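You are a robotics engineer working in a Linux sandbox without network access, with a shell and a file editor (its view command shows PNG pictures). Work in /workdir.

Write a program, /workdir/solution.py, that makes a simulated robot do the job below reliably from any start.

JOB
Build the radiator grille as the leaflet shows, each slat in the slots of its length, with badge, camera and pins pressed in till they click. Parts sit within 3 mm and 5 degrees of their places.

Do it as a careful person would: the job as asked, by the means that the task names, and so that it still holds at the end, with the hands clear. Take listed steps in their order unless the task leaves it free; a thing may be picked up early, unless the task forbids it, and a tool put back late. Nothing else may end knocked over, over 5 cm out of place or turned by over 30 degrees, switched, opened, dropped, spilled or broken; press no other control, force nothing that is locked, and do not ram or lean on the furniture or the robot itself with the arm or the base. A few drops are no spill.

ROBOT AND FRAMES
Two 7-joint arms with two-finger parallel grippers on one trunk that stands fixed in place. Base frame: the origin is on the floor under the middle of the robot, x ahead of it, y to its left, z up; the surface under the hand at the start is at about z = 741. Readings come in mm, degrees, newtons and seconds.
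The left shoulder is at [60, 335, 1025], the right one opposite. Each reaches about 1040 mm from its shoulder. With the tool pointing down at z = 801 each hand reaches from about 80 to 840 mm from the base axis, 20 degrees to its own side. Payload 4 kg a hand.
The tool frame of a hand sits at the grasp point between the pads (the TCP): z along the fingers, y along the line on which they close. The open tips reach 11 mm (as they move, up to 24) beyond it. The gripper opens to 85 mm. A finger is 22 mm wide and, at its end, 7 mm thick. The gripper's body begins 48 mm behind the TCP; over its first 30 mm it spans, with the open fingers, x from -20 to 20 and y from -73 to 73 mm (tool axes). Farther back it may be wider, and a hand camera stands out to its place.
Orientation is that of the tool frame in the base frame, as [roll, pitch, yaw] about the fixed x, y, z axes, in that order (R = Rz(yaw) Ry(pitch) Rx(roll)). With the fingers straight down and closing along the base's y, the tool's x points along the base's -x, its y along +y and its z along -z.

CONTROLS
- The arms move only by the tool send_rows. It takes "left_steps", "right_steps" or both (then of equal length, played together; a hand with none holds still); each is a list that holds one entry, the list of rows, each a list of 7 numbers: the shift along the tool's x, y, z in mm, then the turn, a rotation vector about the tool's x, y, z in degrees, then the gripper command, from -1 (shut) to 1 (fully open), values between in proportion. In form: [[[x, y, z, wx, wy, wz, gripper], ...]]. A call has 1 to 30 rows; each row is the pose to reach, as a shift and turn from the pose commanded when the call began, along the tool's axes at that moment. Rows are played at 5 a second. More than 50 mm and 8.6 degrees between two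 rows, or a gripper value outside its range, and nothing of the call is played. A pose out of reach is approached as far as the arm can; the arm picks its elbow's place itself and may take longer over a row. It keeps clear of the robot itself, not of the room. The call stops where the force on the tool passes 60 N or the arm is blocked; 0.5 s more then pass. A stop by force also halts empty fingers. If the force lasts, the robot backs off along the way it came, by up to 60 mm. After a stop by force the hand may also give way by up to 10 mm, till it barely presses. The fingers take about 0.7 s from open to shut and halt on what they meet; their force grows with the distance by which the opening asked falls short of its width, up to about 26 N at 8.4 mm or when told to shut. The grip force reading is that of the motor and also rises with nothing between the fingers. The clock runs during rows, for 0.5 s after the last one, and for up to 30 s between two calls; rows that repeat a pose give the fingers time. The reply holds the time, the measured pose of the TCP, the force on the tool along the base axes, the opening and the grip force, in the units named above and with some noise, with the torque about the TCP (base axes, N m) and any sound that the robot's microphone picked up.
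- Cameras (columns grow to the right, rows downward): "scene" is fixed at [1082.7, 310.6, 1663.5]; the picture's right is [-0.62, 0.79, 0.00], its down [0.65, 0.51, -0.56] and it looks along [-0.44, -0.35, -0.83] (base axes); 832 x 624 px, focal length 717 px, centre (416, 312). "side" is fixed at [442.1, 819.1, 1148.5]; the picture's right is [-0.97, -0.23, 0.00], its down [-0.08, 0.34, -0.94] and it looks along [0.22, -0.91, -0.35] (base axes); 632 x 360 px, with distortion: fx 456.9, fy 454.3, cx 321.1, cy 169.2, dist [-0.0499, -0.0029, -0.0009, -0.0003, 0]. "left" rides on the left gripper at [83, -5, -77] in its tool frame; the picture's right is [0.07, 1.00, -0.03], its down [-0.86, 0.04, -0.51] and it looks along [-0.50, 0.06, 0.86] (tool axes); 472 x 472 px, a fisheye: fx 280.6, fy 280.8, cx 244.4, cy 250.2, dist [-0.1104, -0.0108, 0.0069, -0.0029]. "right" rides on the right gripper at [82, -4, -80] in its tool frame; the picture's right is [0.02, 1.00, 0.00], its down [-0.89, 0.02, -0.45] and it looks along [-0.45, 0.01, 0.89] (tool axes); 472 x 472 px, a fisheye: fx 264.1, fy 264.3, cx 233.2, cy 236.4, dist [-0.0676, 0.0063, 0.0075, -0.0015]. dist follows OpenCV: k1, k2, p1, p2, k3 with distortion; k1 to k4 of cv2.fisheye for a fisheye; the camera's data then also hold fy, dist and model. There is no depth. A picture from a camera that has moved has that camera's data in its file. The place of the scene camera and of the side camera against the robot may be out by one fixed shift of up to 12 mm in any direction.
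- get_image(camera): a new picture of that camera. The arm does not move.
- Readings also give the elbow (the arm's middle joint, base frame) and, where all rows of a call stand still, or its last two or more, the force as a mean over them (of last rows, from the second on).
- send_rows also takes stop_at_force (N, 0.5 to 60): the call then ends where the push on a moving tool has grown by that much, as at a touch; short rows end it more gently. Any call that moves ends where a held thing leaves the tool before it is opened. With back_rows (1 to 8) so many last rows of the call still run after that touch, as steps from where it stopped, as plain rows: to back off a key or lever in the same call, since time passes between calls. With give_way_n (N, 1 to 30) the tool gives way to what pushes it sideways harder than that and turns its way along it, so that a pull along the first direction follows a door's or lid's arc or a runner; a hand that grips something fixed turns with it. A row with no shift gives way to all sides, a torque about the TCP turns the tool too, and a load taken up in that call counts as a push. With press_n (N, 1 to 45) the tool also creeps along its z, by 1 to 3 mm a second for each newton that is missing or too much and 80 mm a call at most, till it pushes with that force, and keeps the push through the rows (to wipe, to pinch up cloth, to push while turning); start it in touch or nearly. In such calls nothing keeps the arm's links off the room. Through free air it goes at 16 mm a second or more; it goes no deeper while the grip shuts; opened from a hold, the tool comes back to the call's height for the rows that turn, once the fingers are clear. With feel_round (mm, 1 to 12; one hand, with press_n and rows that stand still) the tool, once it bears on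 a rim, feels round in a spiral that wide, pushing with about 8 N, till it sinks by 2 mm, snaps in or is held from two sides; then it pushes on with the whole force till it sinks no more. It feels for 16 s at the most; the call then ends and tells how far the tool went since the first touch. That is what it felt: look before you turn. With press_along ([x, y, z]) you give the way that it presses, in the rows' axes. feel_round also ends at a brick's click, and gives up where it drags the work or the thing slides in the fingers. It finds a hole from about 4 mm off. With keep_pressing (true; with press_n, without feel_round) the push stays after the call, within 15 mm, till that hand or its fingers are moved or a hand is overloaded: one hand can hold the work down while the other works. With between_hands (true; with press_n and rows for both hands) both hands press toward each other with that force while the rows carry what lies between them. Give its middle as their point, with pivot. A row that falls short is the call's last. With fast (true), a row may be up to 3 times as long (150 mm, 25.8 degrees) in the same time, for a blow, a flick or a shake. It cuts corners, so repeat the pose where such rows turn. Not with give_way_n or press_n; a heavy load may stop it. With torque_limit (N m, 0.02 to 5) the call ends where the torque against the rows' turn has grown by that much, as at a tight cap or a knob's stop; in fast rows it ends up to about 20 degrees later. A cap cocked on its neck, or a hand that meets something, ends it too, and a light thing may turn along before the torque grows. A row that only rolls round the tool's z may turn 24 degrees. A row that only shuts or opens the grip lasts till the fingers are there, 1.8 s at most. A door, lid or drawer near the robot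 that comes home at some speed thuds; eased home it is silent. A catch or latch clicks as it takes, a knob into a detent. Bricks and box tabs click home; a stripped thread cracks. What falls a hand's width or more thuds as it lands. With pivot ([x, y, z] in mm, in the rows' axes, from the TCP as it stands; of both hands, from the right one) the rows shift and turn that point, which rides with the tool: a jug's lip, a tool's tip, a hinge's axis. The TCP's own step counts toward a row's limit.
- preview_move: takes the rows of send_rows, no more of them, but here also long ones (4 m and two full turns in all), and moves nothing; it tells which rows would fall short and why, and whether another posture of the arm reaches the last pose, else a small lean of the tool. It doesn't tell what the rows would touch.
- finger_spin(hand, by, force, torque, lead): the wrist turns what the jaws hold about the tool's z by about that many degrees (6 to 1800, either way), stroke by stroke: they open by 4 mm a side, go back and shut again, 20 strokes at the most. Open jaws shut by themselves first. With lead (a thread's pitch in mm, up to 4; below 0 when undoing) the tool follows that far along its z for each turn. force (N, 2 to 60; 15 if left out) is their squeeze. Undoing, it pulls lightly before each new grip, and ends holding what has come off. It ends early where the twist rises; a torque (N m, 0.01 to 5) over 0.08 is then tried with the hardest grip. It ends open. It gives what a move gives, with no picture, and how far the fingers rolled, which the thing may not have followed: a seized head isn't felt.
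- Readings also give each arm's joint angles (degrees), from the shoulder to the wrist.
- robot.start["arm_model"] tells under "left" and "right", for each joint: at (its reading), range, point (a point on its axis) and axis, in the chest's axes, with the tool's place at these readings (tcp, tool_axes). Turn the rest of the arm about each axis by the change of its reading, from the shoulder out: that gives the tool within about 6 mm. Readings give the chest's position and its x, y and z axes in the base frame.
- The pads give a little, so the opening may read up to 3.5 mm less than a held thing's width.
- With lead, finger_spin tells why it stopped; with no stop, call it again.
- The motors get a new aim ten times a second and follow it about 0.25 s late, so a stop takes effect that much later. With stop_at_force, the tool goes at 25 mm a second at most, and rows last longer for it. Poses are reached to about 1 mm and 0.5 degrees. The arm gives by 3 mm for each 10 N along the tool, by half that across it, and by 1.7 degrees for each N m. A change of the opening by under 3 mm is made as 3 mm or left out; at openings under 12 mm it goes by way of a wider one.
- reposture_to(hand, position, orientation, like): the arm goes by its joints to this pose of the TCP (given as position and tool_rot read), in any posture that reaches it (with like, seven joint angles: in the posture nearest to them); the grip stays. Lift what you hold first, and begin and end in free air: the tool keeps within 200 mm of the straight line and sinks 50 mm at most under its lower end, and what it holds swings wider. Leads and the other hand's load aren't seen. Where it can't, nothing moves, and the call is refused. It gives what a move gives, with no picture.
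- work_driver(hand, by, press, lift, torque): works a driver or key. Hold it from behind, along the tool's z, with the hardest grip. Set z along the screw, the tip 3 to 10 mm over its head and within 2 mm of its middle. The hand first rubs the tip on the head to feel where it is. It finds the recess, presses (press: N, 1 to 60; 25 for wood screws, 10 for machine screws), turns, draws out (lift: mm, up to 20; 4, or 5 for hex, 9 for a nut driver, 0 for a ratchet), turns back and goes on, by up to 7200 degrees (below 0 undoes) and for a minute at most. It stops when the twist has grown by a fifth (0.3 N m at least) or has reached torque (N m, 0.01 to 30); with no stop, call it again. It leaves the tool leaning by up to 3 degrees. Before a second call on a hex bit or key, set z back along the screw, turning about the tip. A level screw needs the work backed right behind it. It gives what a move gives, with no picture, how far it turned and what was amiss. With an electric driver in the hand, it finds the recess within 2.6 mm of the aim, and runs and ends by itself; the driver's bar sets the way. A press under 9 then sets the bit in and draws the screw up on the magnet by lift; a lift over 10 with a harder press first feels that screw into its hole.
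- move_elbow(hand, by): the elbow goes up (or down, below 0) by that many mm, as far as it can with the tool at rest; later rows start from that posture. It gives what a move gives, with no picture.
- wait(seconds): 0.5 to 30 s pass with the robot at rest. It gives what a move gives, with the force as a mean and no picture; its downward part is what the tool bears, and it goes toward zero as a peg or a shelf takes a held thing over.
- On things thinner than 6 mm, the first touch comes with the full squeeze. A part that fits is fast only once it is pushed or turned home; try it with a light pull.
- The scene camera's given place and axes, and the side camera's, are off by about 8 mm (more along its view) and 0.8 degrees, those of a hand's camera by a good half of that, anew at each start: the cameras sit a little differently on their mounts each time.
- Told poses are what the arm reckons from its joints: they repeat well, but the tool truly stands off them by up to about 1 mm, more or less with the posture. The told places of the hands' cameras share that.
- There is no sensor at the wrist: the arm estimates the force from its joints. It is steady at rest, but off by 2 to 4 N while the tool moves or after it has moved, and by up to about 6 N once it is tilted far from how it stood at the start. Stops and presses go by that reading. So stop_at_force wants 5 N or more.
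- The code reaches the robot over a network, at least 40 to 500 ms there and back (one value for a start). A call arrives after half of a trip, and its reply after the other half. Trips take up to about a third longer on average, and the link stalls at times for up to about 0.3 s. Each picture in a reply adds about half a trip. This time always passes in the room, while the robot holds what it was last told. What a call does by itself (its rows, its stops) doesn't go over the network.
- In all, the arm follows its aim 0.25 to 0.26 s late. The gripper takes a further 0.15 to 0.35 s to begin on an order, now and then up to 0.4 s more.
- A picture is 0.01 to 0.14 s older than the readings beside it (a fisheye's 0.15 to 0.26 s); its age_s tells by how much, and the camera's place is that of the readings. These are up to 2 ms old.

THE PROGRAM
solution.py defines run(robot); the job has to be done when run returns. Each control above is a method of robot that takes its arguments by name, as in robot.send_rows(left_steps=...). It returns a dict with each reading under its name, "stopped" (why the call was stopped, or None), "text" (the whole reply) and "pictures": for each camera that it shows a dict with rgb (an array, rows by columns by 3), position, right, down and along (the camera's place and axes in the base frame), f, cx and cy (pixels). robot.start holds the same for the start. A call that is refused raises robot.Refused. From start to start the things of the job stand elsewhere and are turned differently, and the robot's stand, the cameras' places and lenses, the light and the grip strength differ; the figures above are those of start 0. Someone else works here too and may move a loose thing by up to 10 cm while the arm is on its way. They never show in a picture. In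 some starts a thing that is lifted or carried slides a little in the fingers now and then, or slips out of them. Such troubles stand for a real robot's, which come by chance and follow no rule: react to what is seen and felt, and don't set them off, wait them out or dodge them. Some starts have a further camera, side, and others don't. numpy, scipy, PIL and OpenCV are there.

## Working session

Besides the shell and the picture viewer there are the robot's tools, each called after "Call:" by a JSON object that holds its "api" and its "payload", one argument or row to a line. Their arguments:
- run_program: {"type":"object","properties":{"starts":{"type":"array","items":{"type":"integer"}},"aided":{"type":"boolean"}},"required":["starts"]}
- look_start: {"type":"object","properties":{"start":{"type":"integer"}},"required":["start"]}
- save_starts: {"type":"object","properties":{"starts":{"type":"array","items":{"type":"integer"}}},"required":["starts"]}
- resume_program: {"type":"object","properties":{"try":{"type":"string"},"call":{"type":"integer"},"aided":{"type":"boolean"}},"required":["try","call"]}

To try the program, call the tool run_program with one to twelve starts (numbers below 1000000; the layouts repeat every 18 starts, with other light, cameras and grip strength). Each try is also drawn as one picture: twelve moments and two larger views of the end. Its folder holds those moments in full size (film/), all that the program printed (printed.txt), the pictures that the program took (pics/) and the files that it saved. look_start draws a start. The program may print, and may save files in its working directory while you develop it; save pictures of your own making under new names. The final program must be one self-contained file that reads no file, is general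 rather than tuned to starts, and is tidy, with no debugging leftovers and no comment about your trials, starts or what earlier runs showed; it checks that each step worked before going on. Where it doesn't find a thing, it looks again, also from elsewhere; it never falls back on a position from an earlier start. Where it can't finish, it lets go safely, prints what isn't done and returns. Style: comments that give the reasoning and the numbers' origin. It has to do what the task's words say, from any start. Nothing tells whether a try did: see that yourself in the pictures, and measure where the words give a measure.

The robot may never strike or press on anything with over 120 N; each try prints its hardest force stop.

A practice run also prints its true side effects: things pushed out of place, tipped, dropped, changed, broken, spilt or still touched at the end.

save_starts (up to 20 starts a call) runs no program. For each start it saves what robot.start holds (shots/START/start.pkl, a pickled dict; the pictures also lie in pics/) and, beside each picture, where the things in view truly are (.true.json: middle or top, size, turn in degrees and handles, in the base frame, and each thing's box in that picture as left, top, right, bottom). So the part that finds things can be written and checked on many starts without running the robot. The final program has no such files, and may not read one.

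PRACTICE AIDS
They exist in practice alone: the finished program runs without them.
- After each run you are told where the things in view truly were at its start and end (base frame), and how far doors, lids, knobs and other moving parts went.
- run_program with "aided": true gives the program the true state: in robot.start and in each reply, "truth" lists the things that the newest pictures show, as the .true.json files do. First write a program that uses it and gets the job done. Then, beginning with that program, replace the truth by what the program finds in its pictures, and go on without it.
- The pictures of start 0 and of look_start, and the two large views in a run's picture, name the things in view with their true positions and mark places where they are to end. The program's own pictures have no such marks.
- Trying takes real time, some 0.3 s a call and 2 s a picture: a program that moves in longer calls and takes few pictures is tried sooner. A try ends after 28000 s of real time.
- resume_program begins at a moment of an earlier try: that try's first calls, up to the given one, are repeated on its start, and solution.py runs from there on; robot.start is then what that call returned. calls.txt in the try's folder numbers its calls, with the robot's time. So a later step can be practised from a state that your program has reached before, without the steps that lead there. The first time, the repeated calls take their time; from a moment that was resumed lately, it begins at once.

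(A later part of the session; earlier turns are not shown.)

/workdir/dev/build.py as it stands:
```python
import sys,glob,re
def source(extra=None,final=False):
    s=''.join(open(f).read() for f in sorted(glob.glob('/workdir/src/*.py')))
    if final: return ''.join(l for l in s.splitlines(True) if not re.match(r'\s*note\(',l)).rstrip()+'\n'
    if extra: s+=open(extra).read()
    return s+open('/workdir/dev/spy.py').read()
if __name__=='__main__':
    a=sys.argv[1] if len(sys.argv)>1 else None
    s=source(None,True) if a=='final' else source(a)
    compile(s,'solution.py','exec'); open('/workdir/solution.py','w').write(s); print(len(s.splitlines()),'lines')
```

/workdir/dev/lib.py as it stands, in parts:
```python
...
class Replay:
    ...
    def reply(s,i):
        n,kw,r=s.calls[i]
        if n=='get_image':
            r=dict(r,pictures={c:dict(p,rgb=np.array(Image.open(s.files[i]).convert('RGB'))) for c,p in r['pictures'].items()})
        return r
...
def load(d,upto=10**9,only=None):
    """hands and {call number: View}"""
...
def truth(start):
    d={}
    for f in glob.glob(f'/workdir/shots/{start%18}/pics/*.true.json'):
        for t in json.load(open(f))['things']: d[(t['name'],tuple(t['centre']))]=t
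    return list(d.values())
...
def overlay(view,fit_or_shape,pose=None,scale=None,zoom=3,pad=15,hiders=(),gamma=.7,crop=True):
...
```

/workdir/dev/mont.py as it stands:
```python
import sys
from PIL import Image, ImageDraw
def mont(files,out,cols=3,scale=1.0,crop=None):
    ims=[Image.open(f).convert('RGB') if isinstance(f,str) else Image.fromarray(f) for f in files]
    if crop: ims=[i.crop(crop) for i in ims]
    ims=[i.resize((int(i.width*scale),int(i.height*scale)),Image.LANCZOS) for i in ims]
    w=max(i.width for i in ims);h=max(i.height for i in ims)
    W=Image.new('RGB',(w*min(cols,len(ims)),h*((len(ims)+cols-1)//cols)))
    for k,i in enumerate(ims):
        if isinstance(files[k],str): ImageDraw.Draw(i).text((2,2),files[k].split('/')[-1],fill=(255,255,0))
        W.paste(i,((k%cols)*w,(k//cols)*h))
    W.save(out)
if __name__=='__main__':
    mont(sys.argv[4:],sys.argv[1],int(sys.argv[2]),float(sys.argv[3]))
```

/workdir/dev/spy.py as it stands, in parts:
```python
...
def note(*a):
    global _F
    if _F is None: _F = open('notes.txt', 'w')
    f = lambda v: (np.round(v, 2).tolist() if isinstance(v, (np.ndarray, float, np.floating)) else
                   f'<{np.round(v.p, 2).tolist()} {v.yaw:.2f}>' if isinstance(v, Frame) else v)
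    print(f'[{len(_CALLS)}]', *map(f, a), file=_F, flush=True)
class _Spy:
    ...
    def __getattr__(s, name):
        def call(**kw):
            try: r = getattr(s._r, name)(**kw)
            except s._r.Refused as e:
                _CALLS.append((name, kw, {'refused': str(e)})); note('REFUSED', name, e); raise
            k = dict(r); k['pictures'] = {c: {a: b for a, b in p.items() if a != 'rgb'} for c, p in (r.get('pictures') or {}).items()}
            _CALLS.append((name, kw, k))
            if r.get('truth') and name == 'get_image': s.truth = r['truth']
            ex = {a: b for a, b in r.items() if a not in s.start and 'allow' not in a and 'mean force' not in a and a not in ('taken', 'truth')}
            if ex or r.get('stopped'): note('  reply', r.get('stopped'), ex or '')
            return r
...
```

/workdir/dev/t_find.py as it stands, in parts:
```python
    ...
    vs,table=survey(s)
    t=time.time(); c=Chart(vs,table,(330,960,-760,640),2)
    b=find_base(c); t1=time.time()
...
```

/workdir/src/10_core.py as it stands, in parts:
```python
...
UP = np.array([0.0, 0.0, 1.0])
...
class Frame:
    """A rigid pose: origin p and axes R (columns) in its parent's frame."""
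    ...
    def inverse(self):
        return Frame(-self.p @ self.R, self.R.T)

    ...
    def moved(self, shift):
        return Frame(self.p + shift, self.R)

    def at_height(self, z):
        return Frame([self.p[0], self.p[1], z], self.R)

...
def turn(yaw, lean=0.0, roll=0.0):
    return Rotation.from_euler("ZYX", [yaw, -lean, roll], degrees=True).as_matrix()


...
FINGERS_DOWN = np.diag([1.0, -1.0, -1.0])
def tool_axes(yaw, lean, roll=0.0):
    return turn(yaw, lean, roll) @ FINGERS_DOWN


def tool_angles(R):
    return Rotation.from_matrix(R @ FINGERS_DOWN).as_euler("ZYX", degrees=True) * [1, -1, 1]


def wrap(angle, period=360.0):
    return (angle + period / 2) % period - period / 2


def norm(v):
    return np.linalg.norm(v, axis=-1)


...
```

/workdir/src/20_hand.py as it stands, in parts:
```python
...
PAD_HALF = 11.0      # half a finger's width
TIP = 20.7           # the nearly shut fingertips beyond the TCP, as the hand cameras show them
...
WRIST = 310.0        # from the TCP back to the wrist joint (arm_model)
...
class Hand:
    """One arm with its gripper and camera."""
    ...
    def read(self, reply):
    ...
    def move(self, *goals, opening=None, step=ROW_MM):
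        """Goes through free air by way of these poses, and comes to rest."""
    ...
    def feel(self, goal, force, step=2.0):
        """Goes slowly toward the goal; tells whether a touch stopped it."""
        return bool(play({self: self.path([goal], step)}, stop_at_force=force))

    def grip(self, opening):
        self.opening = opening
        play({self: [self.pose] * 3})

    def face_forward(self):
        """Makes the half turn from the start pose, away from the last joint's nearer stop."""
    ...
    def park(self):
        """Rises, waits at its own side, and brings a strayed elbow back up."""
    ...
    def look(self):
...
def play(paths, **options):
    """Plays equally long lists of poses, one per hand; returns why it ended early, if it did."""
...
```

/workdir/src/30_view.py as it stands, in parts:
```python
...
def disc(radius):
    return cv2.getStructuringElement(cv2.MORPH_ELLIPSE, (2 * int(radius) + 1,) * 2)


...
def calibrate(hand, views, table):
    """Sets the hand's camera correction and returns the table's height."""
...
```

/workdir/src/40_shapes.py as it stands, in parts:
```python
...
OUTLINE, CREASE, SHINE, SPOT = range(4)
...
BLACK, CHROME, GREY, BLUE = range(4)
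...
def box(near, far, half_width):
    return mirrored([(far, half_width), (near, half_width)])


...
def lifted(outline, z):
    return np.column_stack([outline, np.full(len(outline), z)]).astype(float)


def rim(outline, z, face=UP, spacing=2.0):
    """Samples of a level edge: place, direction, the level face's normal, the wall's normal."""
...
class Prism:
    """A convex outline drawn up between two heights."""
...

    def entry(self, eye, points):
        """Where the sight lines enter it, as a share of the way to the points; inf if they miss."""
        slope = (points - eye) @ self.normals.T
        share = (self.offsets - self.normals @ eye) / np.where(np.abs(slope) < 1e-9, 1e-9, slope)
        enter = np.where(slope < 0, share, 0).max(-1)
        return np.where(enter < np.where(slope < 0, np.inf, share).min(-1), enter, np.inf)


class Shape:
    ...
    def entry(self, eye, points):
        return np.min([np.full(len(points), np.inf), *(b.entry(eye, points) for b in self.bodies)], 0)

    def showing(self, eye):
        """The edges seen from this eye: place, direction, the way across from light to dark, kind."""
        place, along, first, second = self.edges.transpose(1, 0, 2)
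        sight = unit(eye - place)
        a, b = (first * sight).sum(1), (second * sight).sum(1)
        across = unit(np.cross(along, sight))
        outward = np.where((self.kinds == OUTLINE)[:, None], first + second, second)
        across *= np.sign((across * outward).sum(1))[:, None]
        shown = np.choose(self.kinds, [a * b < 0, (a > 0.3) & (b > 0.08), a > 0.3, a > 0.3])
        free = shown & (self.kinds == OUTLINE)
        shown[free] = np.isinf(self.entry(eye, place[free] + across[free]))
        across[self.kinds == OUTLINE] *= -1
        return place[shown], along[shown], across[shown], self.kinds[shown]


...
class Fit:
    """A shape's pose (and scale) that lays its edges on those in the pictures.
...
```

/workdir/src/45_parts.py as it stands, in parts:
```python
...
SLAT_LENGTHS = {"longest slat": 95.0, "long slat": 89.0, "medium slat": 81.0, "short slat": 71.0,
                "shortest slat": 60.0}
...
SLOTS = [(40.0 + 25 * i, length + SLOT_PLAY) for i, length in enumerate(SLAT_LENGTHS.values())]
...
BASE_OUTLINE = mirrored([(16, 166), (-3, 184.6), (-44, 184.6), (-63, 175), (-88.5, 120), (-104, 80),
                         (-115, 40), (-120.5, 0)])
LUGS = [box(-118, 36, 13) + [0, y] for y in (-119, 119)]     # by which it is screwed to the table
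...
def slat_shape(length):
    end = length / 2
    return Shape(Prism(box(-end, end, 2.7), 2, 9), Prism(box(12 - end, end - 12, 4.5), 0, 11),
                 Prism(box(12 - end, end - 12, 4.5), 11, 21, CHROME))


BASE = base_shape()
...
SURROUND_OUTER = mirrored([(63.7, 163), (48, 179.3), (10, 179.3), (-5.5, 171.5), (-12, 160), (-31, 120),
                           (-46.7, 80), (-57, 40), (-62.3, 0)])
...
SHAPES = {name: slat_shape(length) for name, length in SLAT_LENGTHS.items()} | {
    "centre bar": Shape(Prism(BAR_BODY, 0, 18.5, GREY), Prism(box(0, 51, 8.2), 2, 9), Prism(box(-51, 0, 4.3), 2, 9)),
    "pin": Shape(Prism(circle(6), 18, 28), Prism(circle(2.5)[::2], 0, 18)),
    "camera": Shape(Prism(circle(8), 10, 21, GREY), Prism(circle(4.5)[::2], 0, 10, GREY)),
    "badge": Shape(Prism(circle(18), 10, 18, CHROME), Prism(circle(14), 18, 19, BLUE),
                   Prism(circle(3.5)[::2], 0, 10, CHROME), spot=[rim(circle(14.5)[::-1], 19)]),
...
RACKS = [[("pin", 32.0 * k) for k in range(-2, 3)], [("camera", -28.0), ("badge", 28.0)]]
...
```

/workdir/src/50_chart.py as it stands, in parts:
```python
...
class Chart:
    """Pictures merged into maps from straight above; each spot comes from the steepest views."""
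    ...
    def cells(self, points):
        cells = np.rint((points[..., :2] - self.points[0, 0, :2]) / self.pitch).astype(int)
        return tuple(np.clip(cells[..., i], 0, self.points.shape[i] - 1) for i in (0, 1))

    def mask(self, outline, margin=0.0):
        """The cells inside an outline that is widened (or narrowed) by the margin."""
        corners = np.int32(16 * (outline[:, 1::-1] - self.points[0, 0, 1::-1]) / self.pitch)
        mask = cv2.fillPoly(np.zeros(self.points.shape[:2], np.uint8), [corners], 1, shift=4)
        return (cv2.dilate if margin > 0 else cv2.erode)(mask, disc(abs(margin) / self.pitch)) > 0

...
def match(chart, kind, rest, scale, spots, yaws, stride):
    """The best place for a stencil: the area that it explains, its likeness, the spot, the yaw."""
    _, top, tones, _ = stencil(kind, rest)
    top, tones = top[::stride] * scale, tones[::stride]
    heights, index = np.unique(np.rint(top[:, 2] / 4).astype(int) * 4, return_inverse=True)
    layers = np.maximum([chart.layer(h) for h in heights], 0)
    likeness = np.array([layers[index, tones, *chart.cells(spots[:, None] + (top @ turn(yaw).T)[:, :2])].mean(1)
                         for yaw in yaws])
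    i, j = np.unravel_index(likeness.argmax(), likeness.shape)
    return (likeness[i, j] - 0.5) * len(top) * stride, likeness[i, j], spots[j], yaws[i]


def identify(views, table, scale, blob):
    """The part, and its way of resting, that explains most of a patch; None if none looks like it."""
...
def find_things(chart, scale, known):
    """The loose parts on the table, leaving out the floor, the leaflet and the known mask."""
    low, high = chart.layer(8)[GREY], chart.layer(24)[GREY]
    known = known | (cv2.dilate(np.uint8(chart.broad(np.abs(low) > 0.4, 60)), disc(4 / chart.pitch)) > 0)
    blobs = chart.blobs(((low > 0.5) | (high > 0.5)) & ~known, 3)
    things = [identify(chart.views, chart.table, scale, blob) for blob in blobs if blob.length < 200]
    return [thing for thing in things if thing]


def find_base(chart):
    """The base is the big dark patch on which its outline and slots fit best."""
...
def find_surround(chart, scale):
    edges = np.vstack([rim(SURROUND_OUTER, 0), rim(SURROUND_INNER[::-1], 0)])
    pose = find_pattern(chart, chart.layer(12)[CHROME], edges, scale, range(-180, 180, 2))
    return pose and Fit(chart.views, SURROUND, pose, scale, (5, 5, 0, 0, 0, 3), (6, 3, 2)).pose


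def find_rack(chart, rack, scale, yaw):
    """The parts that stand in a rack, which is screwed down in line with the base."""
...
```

```bash
cd /workdir && python - <<'E'
p='/workdir/src/50_chart.py'; s=open(p).read()
s=s.replace("return (likeness[i, j] - 0.5) * len(top) * stride,","return (likeness[i, j] - (0.4 if kind in SLAT_LENGTHS and rest == (0, 0) else 0.65)) * len(top) * stride,")
s=s.replace('''    things = [identify(chart.views, chart.table, scale, blob) for blob in blobs if blob.length < 200]
''','''    # What runs out of the pictures is seen only in part, or is tall and no part of the grille.
    border = cv2.dilate(np.uint8(high < 0), disc(2), borderValue=1) > 0
    things = [identify(chart.views, chart.table, scale, blob) for blob in blobs
              if blob.length < 200 and not border[chart.cells(blob.points)].any()]
''')
open(p,'w').write(s)
E
sed -i 's/(330,960,-760,640),2/(330,1020,-780,660),2/' dev/t_find.py
cd dev && python t_find.py | grep -v pattern
cat > t_reach.py <<'E'
from lib import *
SH={'L':np.array([60,335,1025.]),'R':np.array([60,-335,1025.])}
def slack(h,p,yaw,lean):
    d=norm(Frame(p,tool_axes(yaw,lean))([0,0,-WRIST-TIP])-SH[h]); return min(d-275,716-d)
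for s in range(18):
    T=truth(s); sc=[t for t in T if 'surround' in t['name']][0]['size'][0]/363
    b=[t for t in T if 'badge' in t['name']][0]; yaw=b['yaw']+90; pin=[t for t in T if 'pin' in t['name']][0]; cam=[t for t in T if 'camera' in t['name']][0]
    base=Frame((np.array(cam['centre'])+pin['centre'])/2,turn(yaw)); base=Frame(base([30*sc,0,0]),base.R)
    out=[]
    for i,k in enumerate(SLAT_LENGTHS):
        ts=sorted([t for t in T if t['name']==k],key=lambda t:-t['centre'][1])
        for t,sd in zip(ts,(1,-1)):
            g=base(np.array([-SLOTS[i][1]/2,sd*SLOTS[i][0],0])*sc); y=wrap(t['yaw']+90,180)
            o=[(lean,h) for lean in (10,15,20,25,30,35,40) for h in 'LR' if min(slack(h,np.array(p)+dz*UP,yy,lean) for p,yy in((t['centre'],y),(g,yaw)) for dz in(0,50))>0]
            out.append(f'{o[0][1]}{o[0][0]}' if o else f'NONE{t["centre"][:2]}')
    print(s,base.p.round(),out)
E
python t_reach.py
```

```text
1 scale 1.097 1.0854 h 22.05 score 0.88 sur [-0.88 -1.67] [0.94 2.06 7.94] 19
    shortest slat 0.71 [929. 562.]
2 scale 1.0092 1.0 h 22.35 score 0.84 sur [-1.02 -0.27] [0.84 2.1  7.93] 18
    shortest slat 0.68 d0.2
4 scale 1.1589 1.1488 h 22.57 score 0.87 sur [-0.48  1.26] [0.82 2.02 8.26] 18
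    
5 scale 1.0086 1.0 h 22.52 score 0.93 sur [-0.23 -0.61] [0.83 2.04 6.9 ] 18
    
8 scale 1.1156 1.1047 h 22.34 score 0.91 sur [-1.69  1.17] [0.83 2.   8.99] 18
    shortest slat 0.71 d0.9
9 scale 1.0121 1.0028 h 22.49 score 0.91 sur [-0.57 -0.25] [0.83 2.01 6.91] 19
    shortest slat 0.82 [943. 534.]
13 scale 1.0853 1.0744 h 22.37 score 0.89 sur [-0.85  0.57] [0.87 2.05 7.59] 18
    long slat 0.71 d0.0 | medium slat 0.70 d2.0 | shortest slat 0.65 d1.1 | shortest slat 0.72 d0.7
14 scale 1.1607 1.1515 h 22.62 score 0.86 sur [-1.19  0.99] [0.86 2.06 9.11] 18
    
0 [ 735. -137.  760.] ['L15', 'R15', 'L10', 'R10', 'R10', 'R10', 'L10', 'R10', 'L10', 'R10']
1 [748.  22. 766.] ['L10', 'L10', 'L10', 'L15', 'R15', 'R10', 'R20', 'R10', 'L10', 'R10']
2 [748. -52. 768.] ['L10', 'R10', 'L10', 'R10', 'R10', 'R10', 'L10', 'R15', 'L10', 'R15']
3 [754. -80. 752.] ['R10', 'R10', 'L10', 'R10', 'R10', 'R15', 'L10', 'R10', 'L10', 'R10']
4 [750. -84. 766.] ['L10', 'R10', 'R10', 'R10', 'L20', 'R10', 'L10', 'R15', 'L10', 'R25']
5 [748.  -5. 765.] ['R10', 'R10', 'L10', 'L15', 'L10', 'R10', 'L10', 'R10', 'L10', 'R10']
6 [ 739. -127.  768.] ['L10', 'R10', 'L10', 'R10', 'L20', 'R10', 'L10', 'L40', 'R15', 'R10']
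7 [758. -57. 756.] ['R10', 'R20', 'L10', 'L20', 'L10', 'R10', 'L10', 'R10', 'R20', 'R10']
8 [754.  19. 754.] ['R10', 'R10', 'L10', 'R10', 'L10', 'R10', 'L10', 'R20', 'R25', 'R10']
9 [735.  -5. 758.] ['L10', 'R10', 'L10', 'L10', 'R10', 'R10', 'R15', 'R10', 'L10', 'R15']
10 [766. -70. 759.] ['L10', 'R10', 'L10', 'R10', 'L20', 'R10', 'R15', 'R10', 'L10', 'R10']
11 [751. -75. 770.] ['L10', 'R10', 'L10', 'L25', 'L10', 'R10', 'R15', 'R10', 'L20', 'R10']
12 [746. -46. 760.] ['L10', 'R10', 'L10', 'R10', 'R10', 'R10', 'L10', 'R10', 'L10', 'R10']
13 [761. -19. 752.] ['L10', 'R10', 'L10', 'R10', 'L10', 'R10', 'L10', 'R10', 'L10', 'R10']
14 [759. -22. 754.] ['L10', 'R10', 'R10', 'R10', 'L10', 'L25', 'L10', 'R25', 'R25', 'R10']
15 [747. -12. 764.] ['R10', 'R10', 'L10', 'R10', 'L10', 'L20', 'L10', 'R10', 'L20', 'R10']
16 [ 743. -133.  766.] ['L15', 'R10', 'L10', 'R10', 'L10', 'L35', 'L10', 'R10', 'R15', 'R10']
17 [722. -85. 768.] ['L10', 'R10', 'L10', 'R10', 'R10', 'R10', 'L10', 'R10', 'L10', 'R10']
```

```bash
cd /workdir
cat > dev/run_a.py <<'E'
CAMERA=np.array([82.,0,-80])
def peer(hand,spot,yaw,lean,opening=None):
    R=tool_axes(yaw,lean); hand.move(Frame(np.array(spot,float)-R@CAMERA,R),opening=opening); play({hand:[hand.pose]}); return hand.look()
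def tr(robot,p):
    T=robot.truth or []
    if isinstance(T,dict): T=T['things']
    if T:
        t=min(T,key=lambda t:norm(np.array(t['centre'])-p)); return t['name'],t['centre'],t['yaw'],t['tilt'],t['foot_top_z']
def run(robot):
    H=[Hand(robot,n) for n in('left','right')]
    for h in H:
        h.face_forward(); h.park()
    views=[];tables=[]
    for h in H:
        m=250 if h.side>0 else -330; s=h.side
        V=[peer(h,(x,m+s*y,1010),0,22) for x,y in((520,215),(750,215),(750,0),(740,-215),(540,-215),(520,0))]
        V+=[peer(h,a[:3],*a[3:]) for a in((580,m+s*50+40,950,60,0),(520,m+s*50+20,950,120,0),(640,m+s*50,930,0,-10),(580,m+s*50-40,950,-60,0),(520,m+s*50-20,950,-120,0))]
        peer(h,(600,m,950),0,15,0); h.opening=85
        h.park(); tables.append(calibrate(h,V,741)); views+=V
    table=np.mean(tables); c=Chart(views,table,(330,1020,-780,660),2); b=find_base(c); S=b.scale/1.009
    sur=find_surround(c,S); known=c.mask(sur(lifted(SURROUND_OUTER,0)*S),7)
    for o in (BASE_OUTLINE,*LUGS): known|=c.mask(b.pose(lifted(o,0)*S),7)
    rk=[x for r in RACKS for x in find_rack(c,r,S,b.pose.yaw)]
    for x in rk: known|=c.mask(x.pose(lifted(box(-22,22,24),0)*S),3)
    things=[t for t in find_things(c,S,known) if t.pose.p[0]<900]
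    note(tables,b.pose,b.scale,[t.kind for t in things])
    for h in H:
        V=[peer(h,b.pose([x,y*h.side,z]),b.pose.yaw,l) for x,y,z,l in((-45,110,150,15),(10,0,135,8),(-90,0,150,20),(-45,-70,160,25))]
        f=Fit(V,BASE,b.pose,b.scale,(2,2,2,0,0,1,1),(3,2,1,1)); note('base',h.name,f.pose,f.scale,f.score); h.base=f.pose; h.S=f.scale; h.park()
    BS=np.mean([h.S for h in H])
    _pickle.dump(dict(table=table,S=S,BS=BS,base={h.name:(h.base.p,h.base.R) for h in H},corr={h.name:(h.correction.p,h.correction.R) for h in H}),open('state.pkl','wb'))
    todo=[([t for t in things if t.kind=='centre bar'][0],(-51.7,0))]
    for i,k in enumerate(SLAT_LENGTHS):
        todo+=list(zip(sorted([t for t in things if t.kind==k],key=lambda t:-t.pose.p[1]),[(-SLOTS[i][1]/2,sd*SLOTS[i][0]) for sd in(1,-1)]))
    placed=[]
    for t,slot in todo:
        bar=t.kind=='centre bar'; shape=SHAPES[t.kind]
        if not bar: t.pose=Frame(t.pose.p,turn(wrap(t.pose.yaw,180)))
        def grasp(lean):
            R=tool_axes(0,lean); return Frame(np.array([0,0,(7 if bar else 8)*S+PAD_HALF*math.sin(math.radians(lean))])-R[:,2]*TIP,R)
        seat=Frame(np.array([*slot,-9])*BS)
        opts=[(lean+(0 if h.side*t.pose.p[1]>0 else 6),lean,i) for lean in(15,20,25,30,35,40) for i,h in enumerate(H) if min(h.slack((p*grasp(lean)).moved(dz*UP)) for p in(t.pose,h.base*seat) for dz in(0,50))>0]
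        _,lean,i=min(opts); h=H[i]; H[1-i].park(); G=grasp(lean)
        h.move(h.pose.at_height(max(h.pose.p[2],table+110)),Frame(t.pose.p+[-40,0,110],t.pose.R@G.R),opening=85)
        v=peer(h,t.pose.p+175*UP,t.pose.yaw,lean)
        f=Fit([v],shape,t.pose,S,(3,3,0,0,0,3)); note('PART',t.kind,h.name,lean,t.pose,f.pose,f.score,tr(robot,t.pose.p))
        if f.score<.5: continue
        P=f.pose*G; w=(41 if bar else 10)*S
        h.move(P.moved(30*UP),opening=w+12); st=h.feel(P,8,5); note('down',st,h.force,h.gap)
        h.grip(0); note('grip',h.gap,h.force,h.reply[h.name+'_gripper_force']); h.look(); held=h.pose.inverse()*f.pose
        h.move(P.moved(55*UP)); v=h.look(); g=Fit([v],shape,h.pose*held,S,(2,1,1,1,2,2)); d=(h.pose*held).inverse()*g.pose
        note('HELD',d,tool_angles(d.R@FINGERS_DOWN),g.score,g.error,h.gap,'in tool',(G*h.pose.inverse()*g.pose)); 
        x=(G*h.pose.inverse()*g.pose).p[0]; held=G.inverse()*Frame([x,0,0])
        goal=h.base*seat*held.inverse()
        h.move(Frame([min(h.pose.p[0],720),h.pose.p[1],h.pose.p[2]],h.pose.R),goal.moved(40*UP),goal.moved(20*UP)); play({h:[h.pose]}); v=h.look()
        f=Fit([v],BASE,h.base,BS,(1,1,.3,0,0,.3),(2,1,1),placed+[(shape,h.pose*held)]); note('HOVER',h.base.inverse()*f.pose,f.score,h.gap,tr(robot,h.pose.p))
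        goal=f.pose*seat*held.inverse(); h.move(goal.moved(11*UP)); f0=h.force
        st=h.feel(goal.moved(-3*UP),6,1); note('INSERT',st,h.pose.p-goal.p,h.force-f0,h.reply[h.name+'_wrist_torque']); h.look()
        h.grip(w+3.5); note('open',h.gap,h.force-f0); h.move(goal.moved(30*UP),step=10)
        v=peer(h,(f.pose*seat).p+165*UP,f.pose.yaw,lean); note('DONE',f.pose*seat,tr(robot,(f.pose*seat).p+11*UP))
        placed.append((shape,f.pose*seat))
    for h in H: h.park()
    robot.get_image(camera='scene')
E
python dev/build.py dev/run_a.py
```

```text
889 lines
```

Call:
{"api": "run_program", "payload": {
  "starts": [0,4,13],
  "aided": true
}}

```text
start 0: the program ran to its end; ended at 327 s after 193 calls; force stops 0; side effects: none; picture: runs/007_start0/film.png
truly, at the start (base frame, mm): longest slat middle [782.0, 264.0, 753.0], turned -96.0 degrees; longest slat middle [634.0, 164.0, 753.0], turned -84.0 degrees; long slat middle [706.0, -600.0, 753.0], turned -119.0 degrees; long slat middle [508.0, 107.0, 753.0], turned -101.0 degrees; medium slat middle [592.0, -390.0, 753.0], turned 70.0 degrees; medium slat middle [475.0, -497.0, 753.0], turned 77.0 degrees; short slat middle [568.0, -466.0, 753.0], turned 70.0 degrees; short slat middle [723.0, 351.0, 753.0], turned 75.0 degrees; shortest slat middle [646.0, 104.0, 753.0], turned 70.0 degrees; shortest slat middle [429.0, -393.0, 753.0], turned 97.0 degrees; centre bar middle [632.0, 267.0, 751.0], turned -94.0 degrees; grille surround middle [501.0, -119.0, 747.0], turned -90.0 degrees; ring badge middle [737.0, 178.0, 756.0], turned -96.0 degrees; front camera middle [731.0, 123.0, 758.0], turned -96.0 degrees; push pin middle [680.0, -391.0, 761.0], turned -96.0 degrees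; push pin middle [677.0, -423.0, 761.0], turned -96.0 degrees
truly, at the end (base frame, mm): longest slat middle [782.0, 264.0, 753.0], turned -96.0 degrees; longest slat middle [634.0, 164.0, 753.0], turned -84.0 degrees; long slat middle [706.0, -600.0, 753.0], turned -119.0 degrees; long slat middle [508.0, 107.0, 753.0], turned -101.0 degrees; medium slat middle [592.0, -390.0, 753.0], turned 70.0 degrees; medium slat middle [475.0, -497.0, 753.0], turned 77.0 degrees; short slat middle [568.0, -466.0, 753.0], turned 70.0 degrees; short slat middle [723.0, 351.0, 753.0], turned 75.0 degrees; shortest slat middle [646.0, 104.0, 753.0], turned 70.0 degrees; shortest slat middle [686.0, -279.0, 768.0], turned 84.0 degrees; centre bar middle [679.0, -137.0, 765.0], turned -96.0 degrees; grille surround middle [501.0, -119.0, 747.0], turned -90.0 degrees; ring badge middle [737.0, 178.0, 756.0], turned -96.0 degrees; front camera middle [731.0, 123.0, 758.0], turned -96.0 degrees; push pin middle [680.0, -391.0, 761.0], turned -96.0 degrees; push pin middle [677.0, -423.0, 761.0], turned -96.0 degrees

start 4: the program ran to its end; ended at 282 s after 177 calls; force stops 0; side effects: none; picture: runs/007_start4/film.png
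truly, at the start (base frame, mm): longest slat middle [492.0, -463.0, 759.0], turned -107.0 degrees; longest slat middle [562.0, 160.0, 759.0], turned 102.0 degrees; long slat middle [543.0, -313.0, 759.0], turned -94.0 degrees; long slat middle [589.0, -355.0, 759.0], turned -107.0 degrees; medium slat middle [854.0, 205.0, 759.0], turned 54.0 degrees; medium slat middle [597.0, -452.0, 759.0], turned 61.0 degrees; short slat middle [713.0, 324.0, 759.0], turned 69.0 degrees; short slat middle [808.0, -488.0, 759.0], turned 106.0 degrees; shortest slat middle [509.0, 241.0, 759.0], turned 84.0 degrees; shortest slat middle [606.0, 208.0, 759.0], turned -104.0 degrees; centre bar middle [552.0, 336.0, 757.0], turned -123.0 degrees; grille surround middle [508.0, -82.0, 752.0], turned -83.0 degrees; ring badge middle [727.0, 232.0, 763.0], turned -92.0 degrees; front camera middle [725.0, 168.0, 765.0], turned -92.0 degrees; push pin middle [707.0, -334.0, 768.0], turned -92.0 degrees; push pin middle [706.0, -371.0, 768.0], turned -92.0 degrees
truly, at the end (base frame, mm): longest slat middle [492.0, -463.0, 759.0], turned -107.0 degrees; longest slat middle [562.0, 160.0, 759.0], turned 102.0 degrees; long slat middle [543.0, -313.0, 759.0], turned -94.0 degrees; long slat middle [589.0, -355.0, 759.0], turned -107.0 degrees; medium slat middle [854.0, 205.0, 759.0], turned 54.0 degrees; medium slat middle [597.0, -452.0, 759.0], turned 61.0 degrees; short slat middle [713.0, 324.0, 759.0], turned 69.0 degrees; short slat middle [808.0, -488.0, 759.0], turned 106.0 degrees; shortest slat middle [509.0, 241.0, 759.0], turned 84.0 degrees; shortest slat middle [606.0, 208.0, 759.0], turned -104.0 degrees; centre bar middle [689.0, -89.0, 774.0], turned -92.0 degrees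; grille surround middle [508.0, -82.0, 752.0], turned -83.0 degrees; ring badge middle [727.0, 232.0, 763.0], turned -92.0 degrees; front camera middle [725.0, 168.0, 765.0], turned -92.0 degrees; push pin middle [707.0, -334.0, 768.0], turned -92.0 degrees; push pin middle [706.0, -371.0, 768.0], turned -92.0 degrees

start 13: the program ran to its end; ended at 253 s after 171 calls; force stops 0; side effects: none; picture: runs/007_start13/film.png
truly, at the start (base frame, mm): longest slat middle [588.0, 164.0, 745.0], turned 83.0 degrees; longest slat middle [605.0, -318.0, 745.0], turned -71.0 degrees; long slat middle [578.0, 248.0, 745.0], turned -55.0 degrees; long slat middle [624.0, -421.0, 745.0], turned -89.0 degrees; medium slat middle [614.0, -278.0, 745.0], turned 97.0 degrees; medium slat middle [596.0, 332.0, 745.0], turned -82.0 degrees; short slat middle [573.0, -360.0, 745.0], turned -67.0 degrees; short slat middle [806.0, 315.0, 745.0], turned -92.0 degrees; shortest slat middle [678.0, 414.0, 745.0], turned -103.0 degrees; shortest slat middle [665.0, -483.0, 745.0], turned -91.0 degrees; centre bar middle [567.0, 428.0, 742.0], turned -80.0 degrees; grille surround middle [511.0, -59.0, 738.0], turned -99.0 degrees; ring badge middle [711.0, 293.0, 748.0], turned -87.0 degrees; front camera middle [714.0, 233.0, 750.0], turned -87.0 degrees; push pin middle [743.0, -275.0, 753.0], turned -87.0 degrees; push pin middle [745.0, -310.0, 753.0], turned -87.0 degrees
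truly, at the end (base frame, mm): longest slat middle [588.0, 164.0, 745.0], turned 83.0 degrees; longest slat middle [605.0, -318.0, 745.0], turned -71.0 degrees; long slat middle [578.0, 248.0, 745.0], turned -55.0 degrees; long slat middle [624.0, -421.0, 745.0], turned -89.0 degrees; medium slat middle [614.0, -278.0, 745.0], turned 97.0 degrees; medium slat middle [596.0, 332.0, 745.0], turned -82.0 degrees; short slat middle [573.0, -360.0, 745.0], turned -67.0 degrees; short slat middle [806.0, 315.0, 745.0], turned -92.0 degrees; shortest slat middle [678.0, 414.0, 745.0], turned -103.0 degrees; shortest slat middle [665.0, -483.0, 745.0], turned -91.0 degrees; centre bar middle [702.0, -28.0, 758.0], turned -87.0 degrees; grille surround middle [511.0, -59.0, 738.0], turned -99.0 degrees; ring badge middle [711.0, 293.0, 748.0], turned -87.0 degrees; front camera middle [714.0, 233.0, 750.0], turned -87.0 degrees; push pin middle [743.0, -275.0, 753.0], turned -87.0 degrees; push pin middle [745.0, -310.0, 753.0], turned -87.0 degrees
CRASH Traceback (most recent call last):
  File "solution.py", line 884, in run
    try: _run(_Spy(robot))
         ~~~~^^^^^^^^^^^^^
  File "solution.py", line 833, in run
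    _,lean,i=min(opts); h=H[i]; H[1-i].park(); G=grasp(lean)
             ~~~^^^^^^
ValueError: min() iterable argument is empty
```

```bash
cd /workdir && cut -c1-260 runs/007_start0/notes.txt; cd dev; cat >> lib.py <<'E'
def loadrun(d,**k):
    r,H,V=load(d,**k); st=pickle.load(open(r.d+'/state.pkl','rb'))
    for n,h in H.items(): h.correction=Frame(*st['corr'][n]); h.base=Frame(*st['base'][n])
    return r,H,V,st
E
cat > t1.py <<'E'
from lib import *
import re
ims=[]
for d in('007_start0',):
    r,H,V,st=loadrun(d)
    for l in open(r.d+'/notes.txt'):
        m=re.match(r'\[(\d+)\] PART (\w+ \w+) \w+ \d+ <(\[.*?\]) (\S+)> <(\[.*?\]) (\S+)>',l)
        if m: ims.append(overlay(V[int(m[1])],SHAPES[m[2]],Frame(eval(m[5]),turn(float(m[6]))),st['S'],4))
mont(ims[:8],'/workdir/v/m.png',8,.8)
E
python t1.py
```

```text
[80] pattern 0.9800000190734863 <[500.0, -118.0, 741.14] 0.00>
[80] pattern 0.9800000190734863 <[672.0, -454.0, 741.14] -5.73>
[80] pattern 0.9200000166893005 <[734.0, 150.0, 741.14] -5.73>
[80] [np.float64(741.2472325420384), np.float64(741.0296944606489)] <[730.09, -140.17, 764.11] -5.73> 1.0 ['shortest slat', 'medium slat', 'long slat', 'short slat', 'medium slat', 'longest slat', 'centre bar', 'shortest slat', 'long slat', 'short slat', 'long
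[92] base left <[730.59, -141.71, 764.55] -5.82> 1.01 0.79
[105] base right <[730.01, -139.73, 763.92] -5.73> 1.01 0.83
[110] PART centre bar left 15 <[630.5, 267.25, 741.14] -3.35> <[631.73, 266.57, 741.14] -3.77> 0.93 ('centre bar', [632.0, 267.0, 751.0], -94.0, 0, [741.0, 760.0])
[112] down False [0.7, 0.5, 4.4] 53.2
[113] grip 40.9 [0.45, 0.57, 4.14] 26.1
[116] HELD <[-0.1, 0.21, -0.89] -0.08> [-0.08, 0.26, -0.16] 0.98 [0.2, 0.31, 0.59, 0.01, 0.02, 0.01, 0.0] 40.9 in tool <[0.16, -0.1, -1.75] 0.01>
[119] HOVER <[-0.14, 0.11, -0.41] 0.08> 0.89 40.9 ('centre bar', [680.0, -136.0, 783.0], -96.0, 1, [774.0, 793.0])
[121]   reply stopped in row 14 (left hand): the force on the tool changed by as much as was asked; the commanded pose now lies on the row's line, as far along as the tool got {'stopped in row 14 (left hand)': "the force on the tool changed by as much as was a
[121] INSERT True [0.04, -0.87, 2.01] [-1.9, 0.1, 2.3] [0.06, 0.39, 0.03]
[123] open 44.1 [-2.02, -0.57, 1.34]
[127] DONE <[678.66, -136.38, 755.08] -5.74> ('centre bar', [679.0, -137.0, 765.0], -96.0, 0, [756.0, 775.0])
[131] PART longest slat left 15 <[782.0, 264.0, 741.14] -4.90> <[781.5, 265.47, 741.14] -3.95> 0.3 ('longest slat', [782.0, 264.0, 753.0], -96.0, 0, [741.0, 764.0])
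[136] PART longest slat right 15 <[634.0, 162.75, 741.14] 5.54> <[633.2, 161.03, 741.14] 10.24> 0.31 ('longest slat', [634.0, 164.0, 753.0], -84.0, 0, [741.0, 764.0])
[141] PART long slat left 15 <[507.25, 106.75, 741.14] -10.67> <[507.41, 106.66, 741.14] -10.68> 0.3 ('long slat', [508.0, 107.0, 753.0], -101.0, 0, [741.0, 764.0])
[146] PART long slat right 15 <[706.0, -598.0, 741.14] -29.89> <[707.0, -596.66, 741.14] -30.61> 0.33 ('long slat', [706.0, -600.0, 753.0], -119.0, 0, [741.0, 764.0])
[150] PART medium slat right 15 <[592.0, -388.75, 741.14] -18.88> <[591.21, -388.75, 741.14] -19.96> 0.29 ('medium slat', [592.0, -390.0, 753.0], 70.0, 0, [741.0, 764.0])
[154] PART medium slat right 15 <[474.75, -496.0, 741.14] -13.01> <[474.93, -495.76, 741.14] -12.81> 0.3 ('medium slat', [475.0, -497.0, 753.0], 77.0, 0, [741.0, 764.0])
[159] PART short slat left 15 <[723.25, 350.75, 741.14] -14.57> <[723.16, 350.92, 741.14] -14.96> 0.31 ('short slat', [723.0, 351.0, 753.0], 75.0, 0, [741.0, 764.0])
[164] PART short slat right 15 <[567.25, -464.0, 741.14] -20.35> <[567.8, -463.97, 741.14] -20.86> 0.29 ('short slat', [568.0, -466.0, 753.0], 70.0, 0, [741.0, 764.0])
[169] PART shortest slat left 15 <[646.0, 104.0, 741.14] -18.14> <[645.31, 104.18, 741.14] -19.58> 0.42 ('shortest slat', [646.0, 104.0, 753.0], 70.0, 0, [741.0, 764.0])
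[174] PART shortest slat right 15 <[427.25, -391.25, 741.14] 7.61> <[428.04, -391.04, 741.14] 6.92> 0.55 ('shortest slat', [429.0, -393.0, 753.0], 97.0, 0, [741.0, 764.0])
[176] down False [-1.7, 0.3, 0.5] 21.7
[177] grip 10.5 [-1.79, -0.08, 0.19] 25.8
[180] HELD <[-0.02, 0.07, 0.04] 0.17> [0.17, 0.11, 0.19] 0.84 [0.48, 0.5, 0.98, 0.02, 0.03, 0.02, 0.0] 10.5 in tool <[0.39, 0.2, -0.41] 0.33>
[183] HOVER <[-0.27, -0.21, -0.03] -0.15> 0.71 10.1 ('shortest slat', [686.0, -278.0, 787.0], 85.0, 0, [775.0, 799.0])
[185]   reply stopped in row 15 (right hand): the force on the tool changed by as much as was asked; the commanded pose now lies on the row's line, as far along as the tool got {'stopped in row 15 (right hand)': "the force on the tool changed by as much as was
[185] INSERT True [0.86, -0.68, 1.27] [1.3, -1.0, 1.8] [-0.13, -0.48, 0.17]
[187] open 13.6 [0.85, -0.52, 0.72]
[191] DONE <[684.56, -277.01, 754.83] -5.88> ('shortest slat', [686.0, -279.0, 768.0], 84.0, 0, [756.0, 779.0])
[193] cpu 20.87
```

View /workdir/v/m.png

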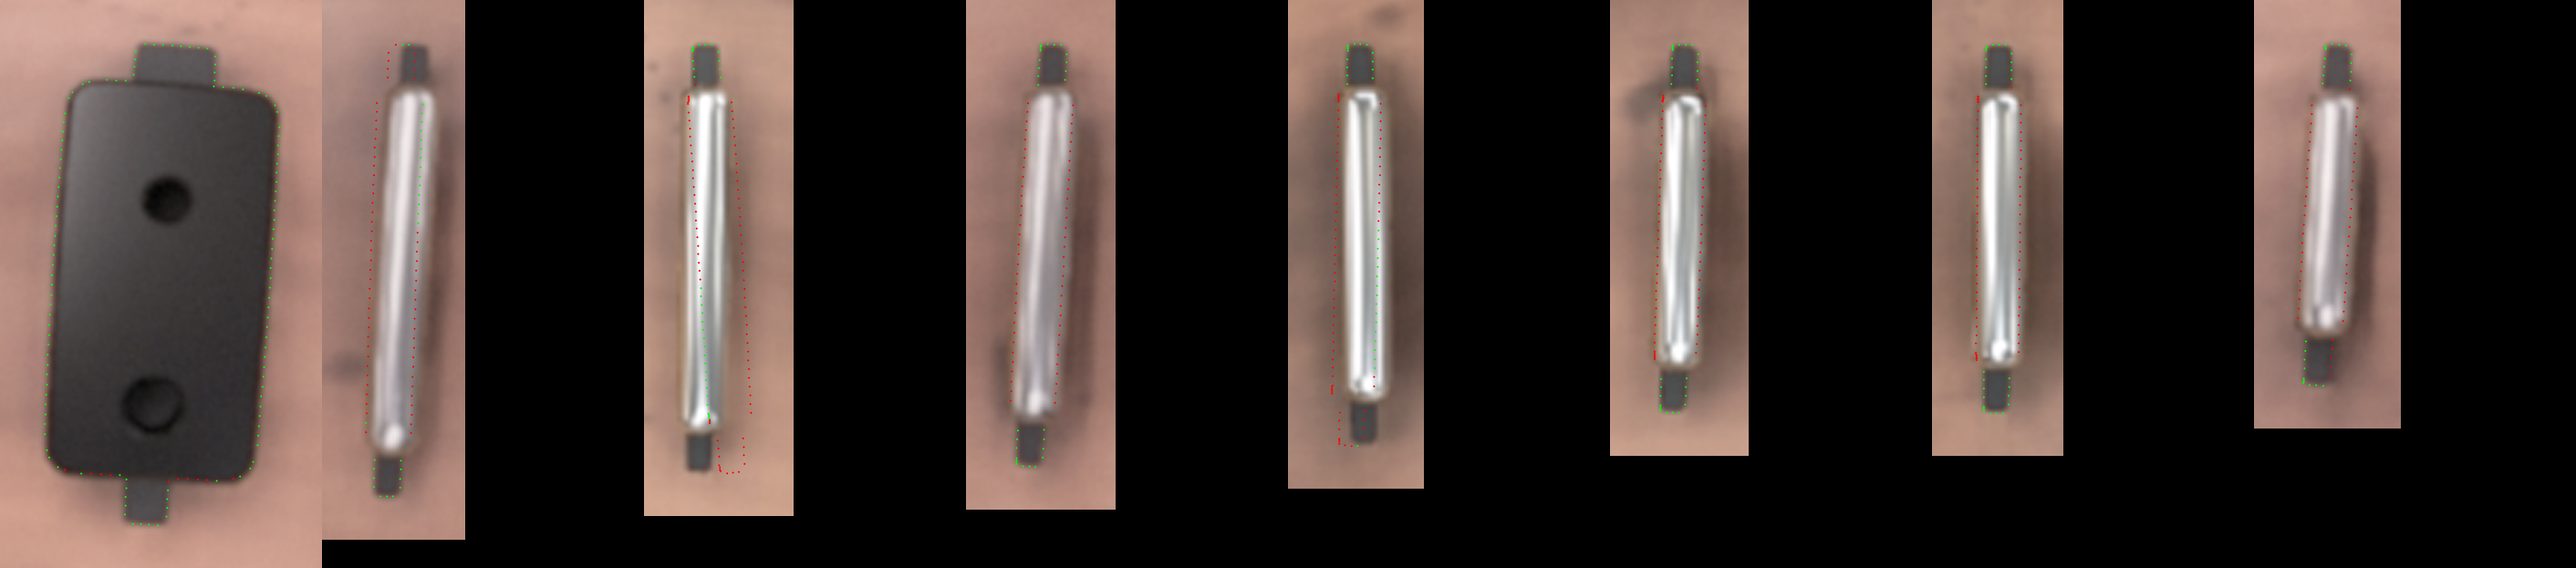

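```bash
cd /workdir && python - <<'E'
p='/workdir/src/40_shapes.py'; s=open(p).read()
s=s.replace('''        free = shown & (self.kinds == OUTLINE)
        shown[free] = np.isinf(self.entry(eye, place[free] + across[free]))
''','''        free = shown & (self.kinds == OUTLINE)
        inside = place[free] - across[free]
        shown[free] = np.isinf(self.entry(eye, place[free] + across[free])) & (
            self.entry(eye, inside, (BLACK, GREY)) <= self.entry(eye, inside, (CHROME,)))
''')
s=s.replace('''    def entry(self, eye, points):
        return np.min([np.full(len(points), np.inf), *(b.entry(eye, points) for b in self.bodies)], 0)
''','''    def entry(self, eye, points, tones=(BLACK, CHROME, GREY, BLUE)):
        entries = [body.entry(eye, points) for body in self.bodies if body.tone in tones]
        return np.min([np.full(len(points), np.inf), *entries], 0)
''')
open(p,'w').write(s)
p='/workdir/src/45_parts.py'; s=open(p).read()
s=s.replace('''                 Prism(box(12 - end, end - 12, 4.5), 11, 21, CHROME))''','''                 Prism(box(12 - end, end - 12, 4.5), 11, 21, CHROME),
                 shine=[rim(box(13 - end, end - 13, 3.7), 21.5, spacing=4)])''')
open(p,'w').write(s)
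p='/workdir/dev/run_a.py'; s=open(p).read()
s=s.replace("np.array([*slot,-9])*BS","np.array([*slot,-8])*BS").replace("_,lean,i=min(opts)","\n        if not opts: note('NO WAY',t.kind,t.pose); continue\n        _,lean,i=min(opts)").replace("if f.score<.5: continue","if f.score<.4: continue")
open(p,'w').write(s)
p='/workdir/dev/spy.py'; s=open(p).read()
s=s.replace("if ex or r.get('stopped'): note('  reply', r.get('stopped'), ex or '')","""ex = {a: b for a, b in ex.items() if not a.startswith('stopped in')}
            if ex or r.get('stopped'): note('  reply', (r.get('stopped') or '').split(';')[0].replace('the force on the tool changed by as much as was asked', 'touch'), ex or '')""")
open(p,'w').write(s)
E
python dev/build.py dev/run_a.py; grep -h "^\[8.\] \[" runs/007_start13/notes.txt; cd dev; cat > t1.py <<'E'
from lib import *
r,H,V,st=loadrun('007_start0')
g=lambda v:np.uint8(255*(v.rgb/255)**.7)
mont([g(V[i]) for i in(114,116,119,122,127,178,180,183,186,191)],'/workdir/v/m.png',5,1.3,crop=(86,60,386,420))
E
python t1.py
```

```text
896 lines
[80] [np.float64(732.385304750568), np.float64(732.6365015627761)] <[758.92, -24.45, 757.25] 3.31> 1.08 ['centre bar', 'short slat', 'longest slat', 'long slat', 'medium slat', 'longest slat', 'medium slat', 'long slat', 'shortest slat', 'shortest slat', 'short slat', 'shortest slat']
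```

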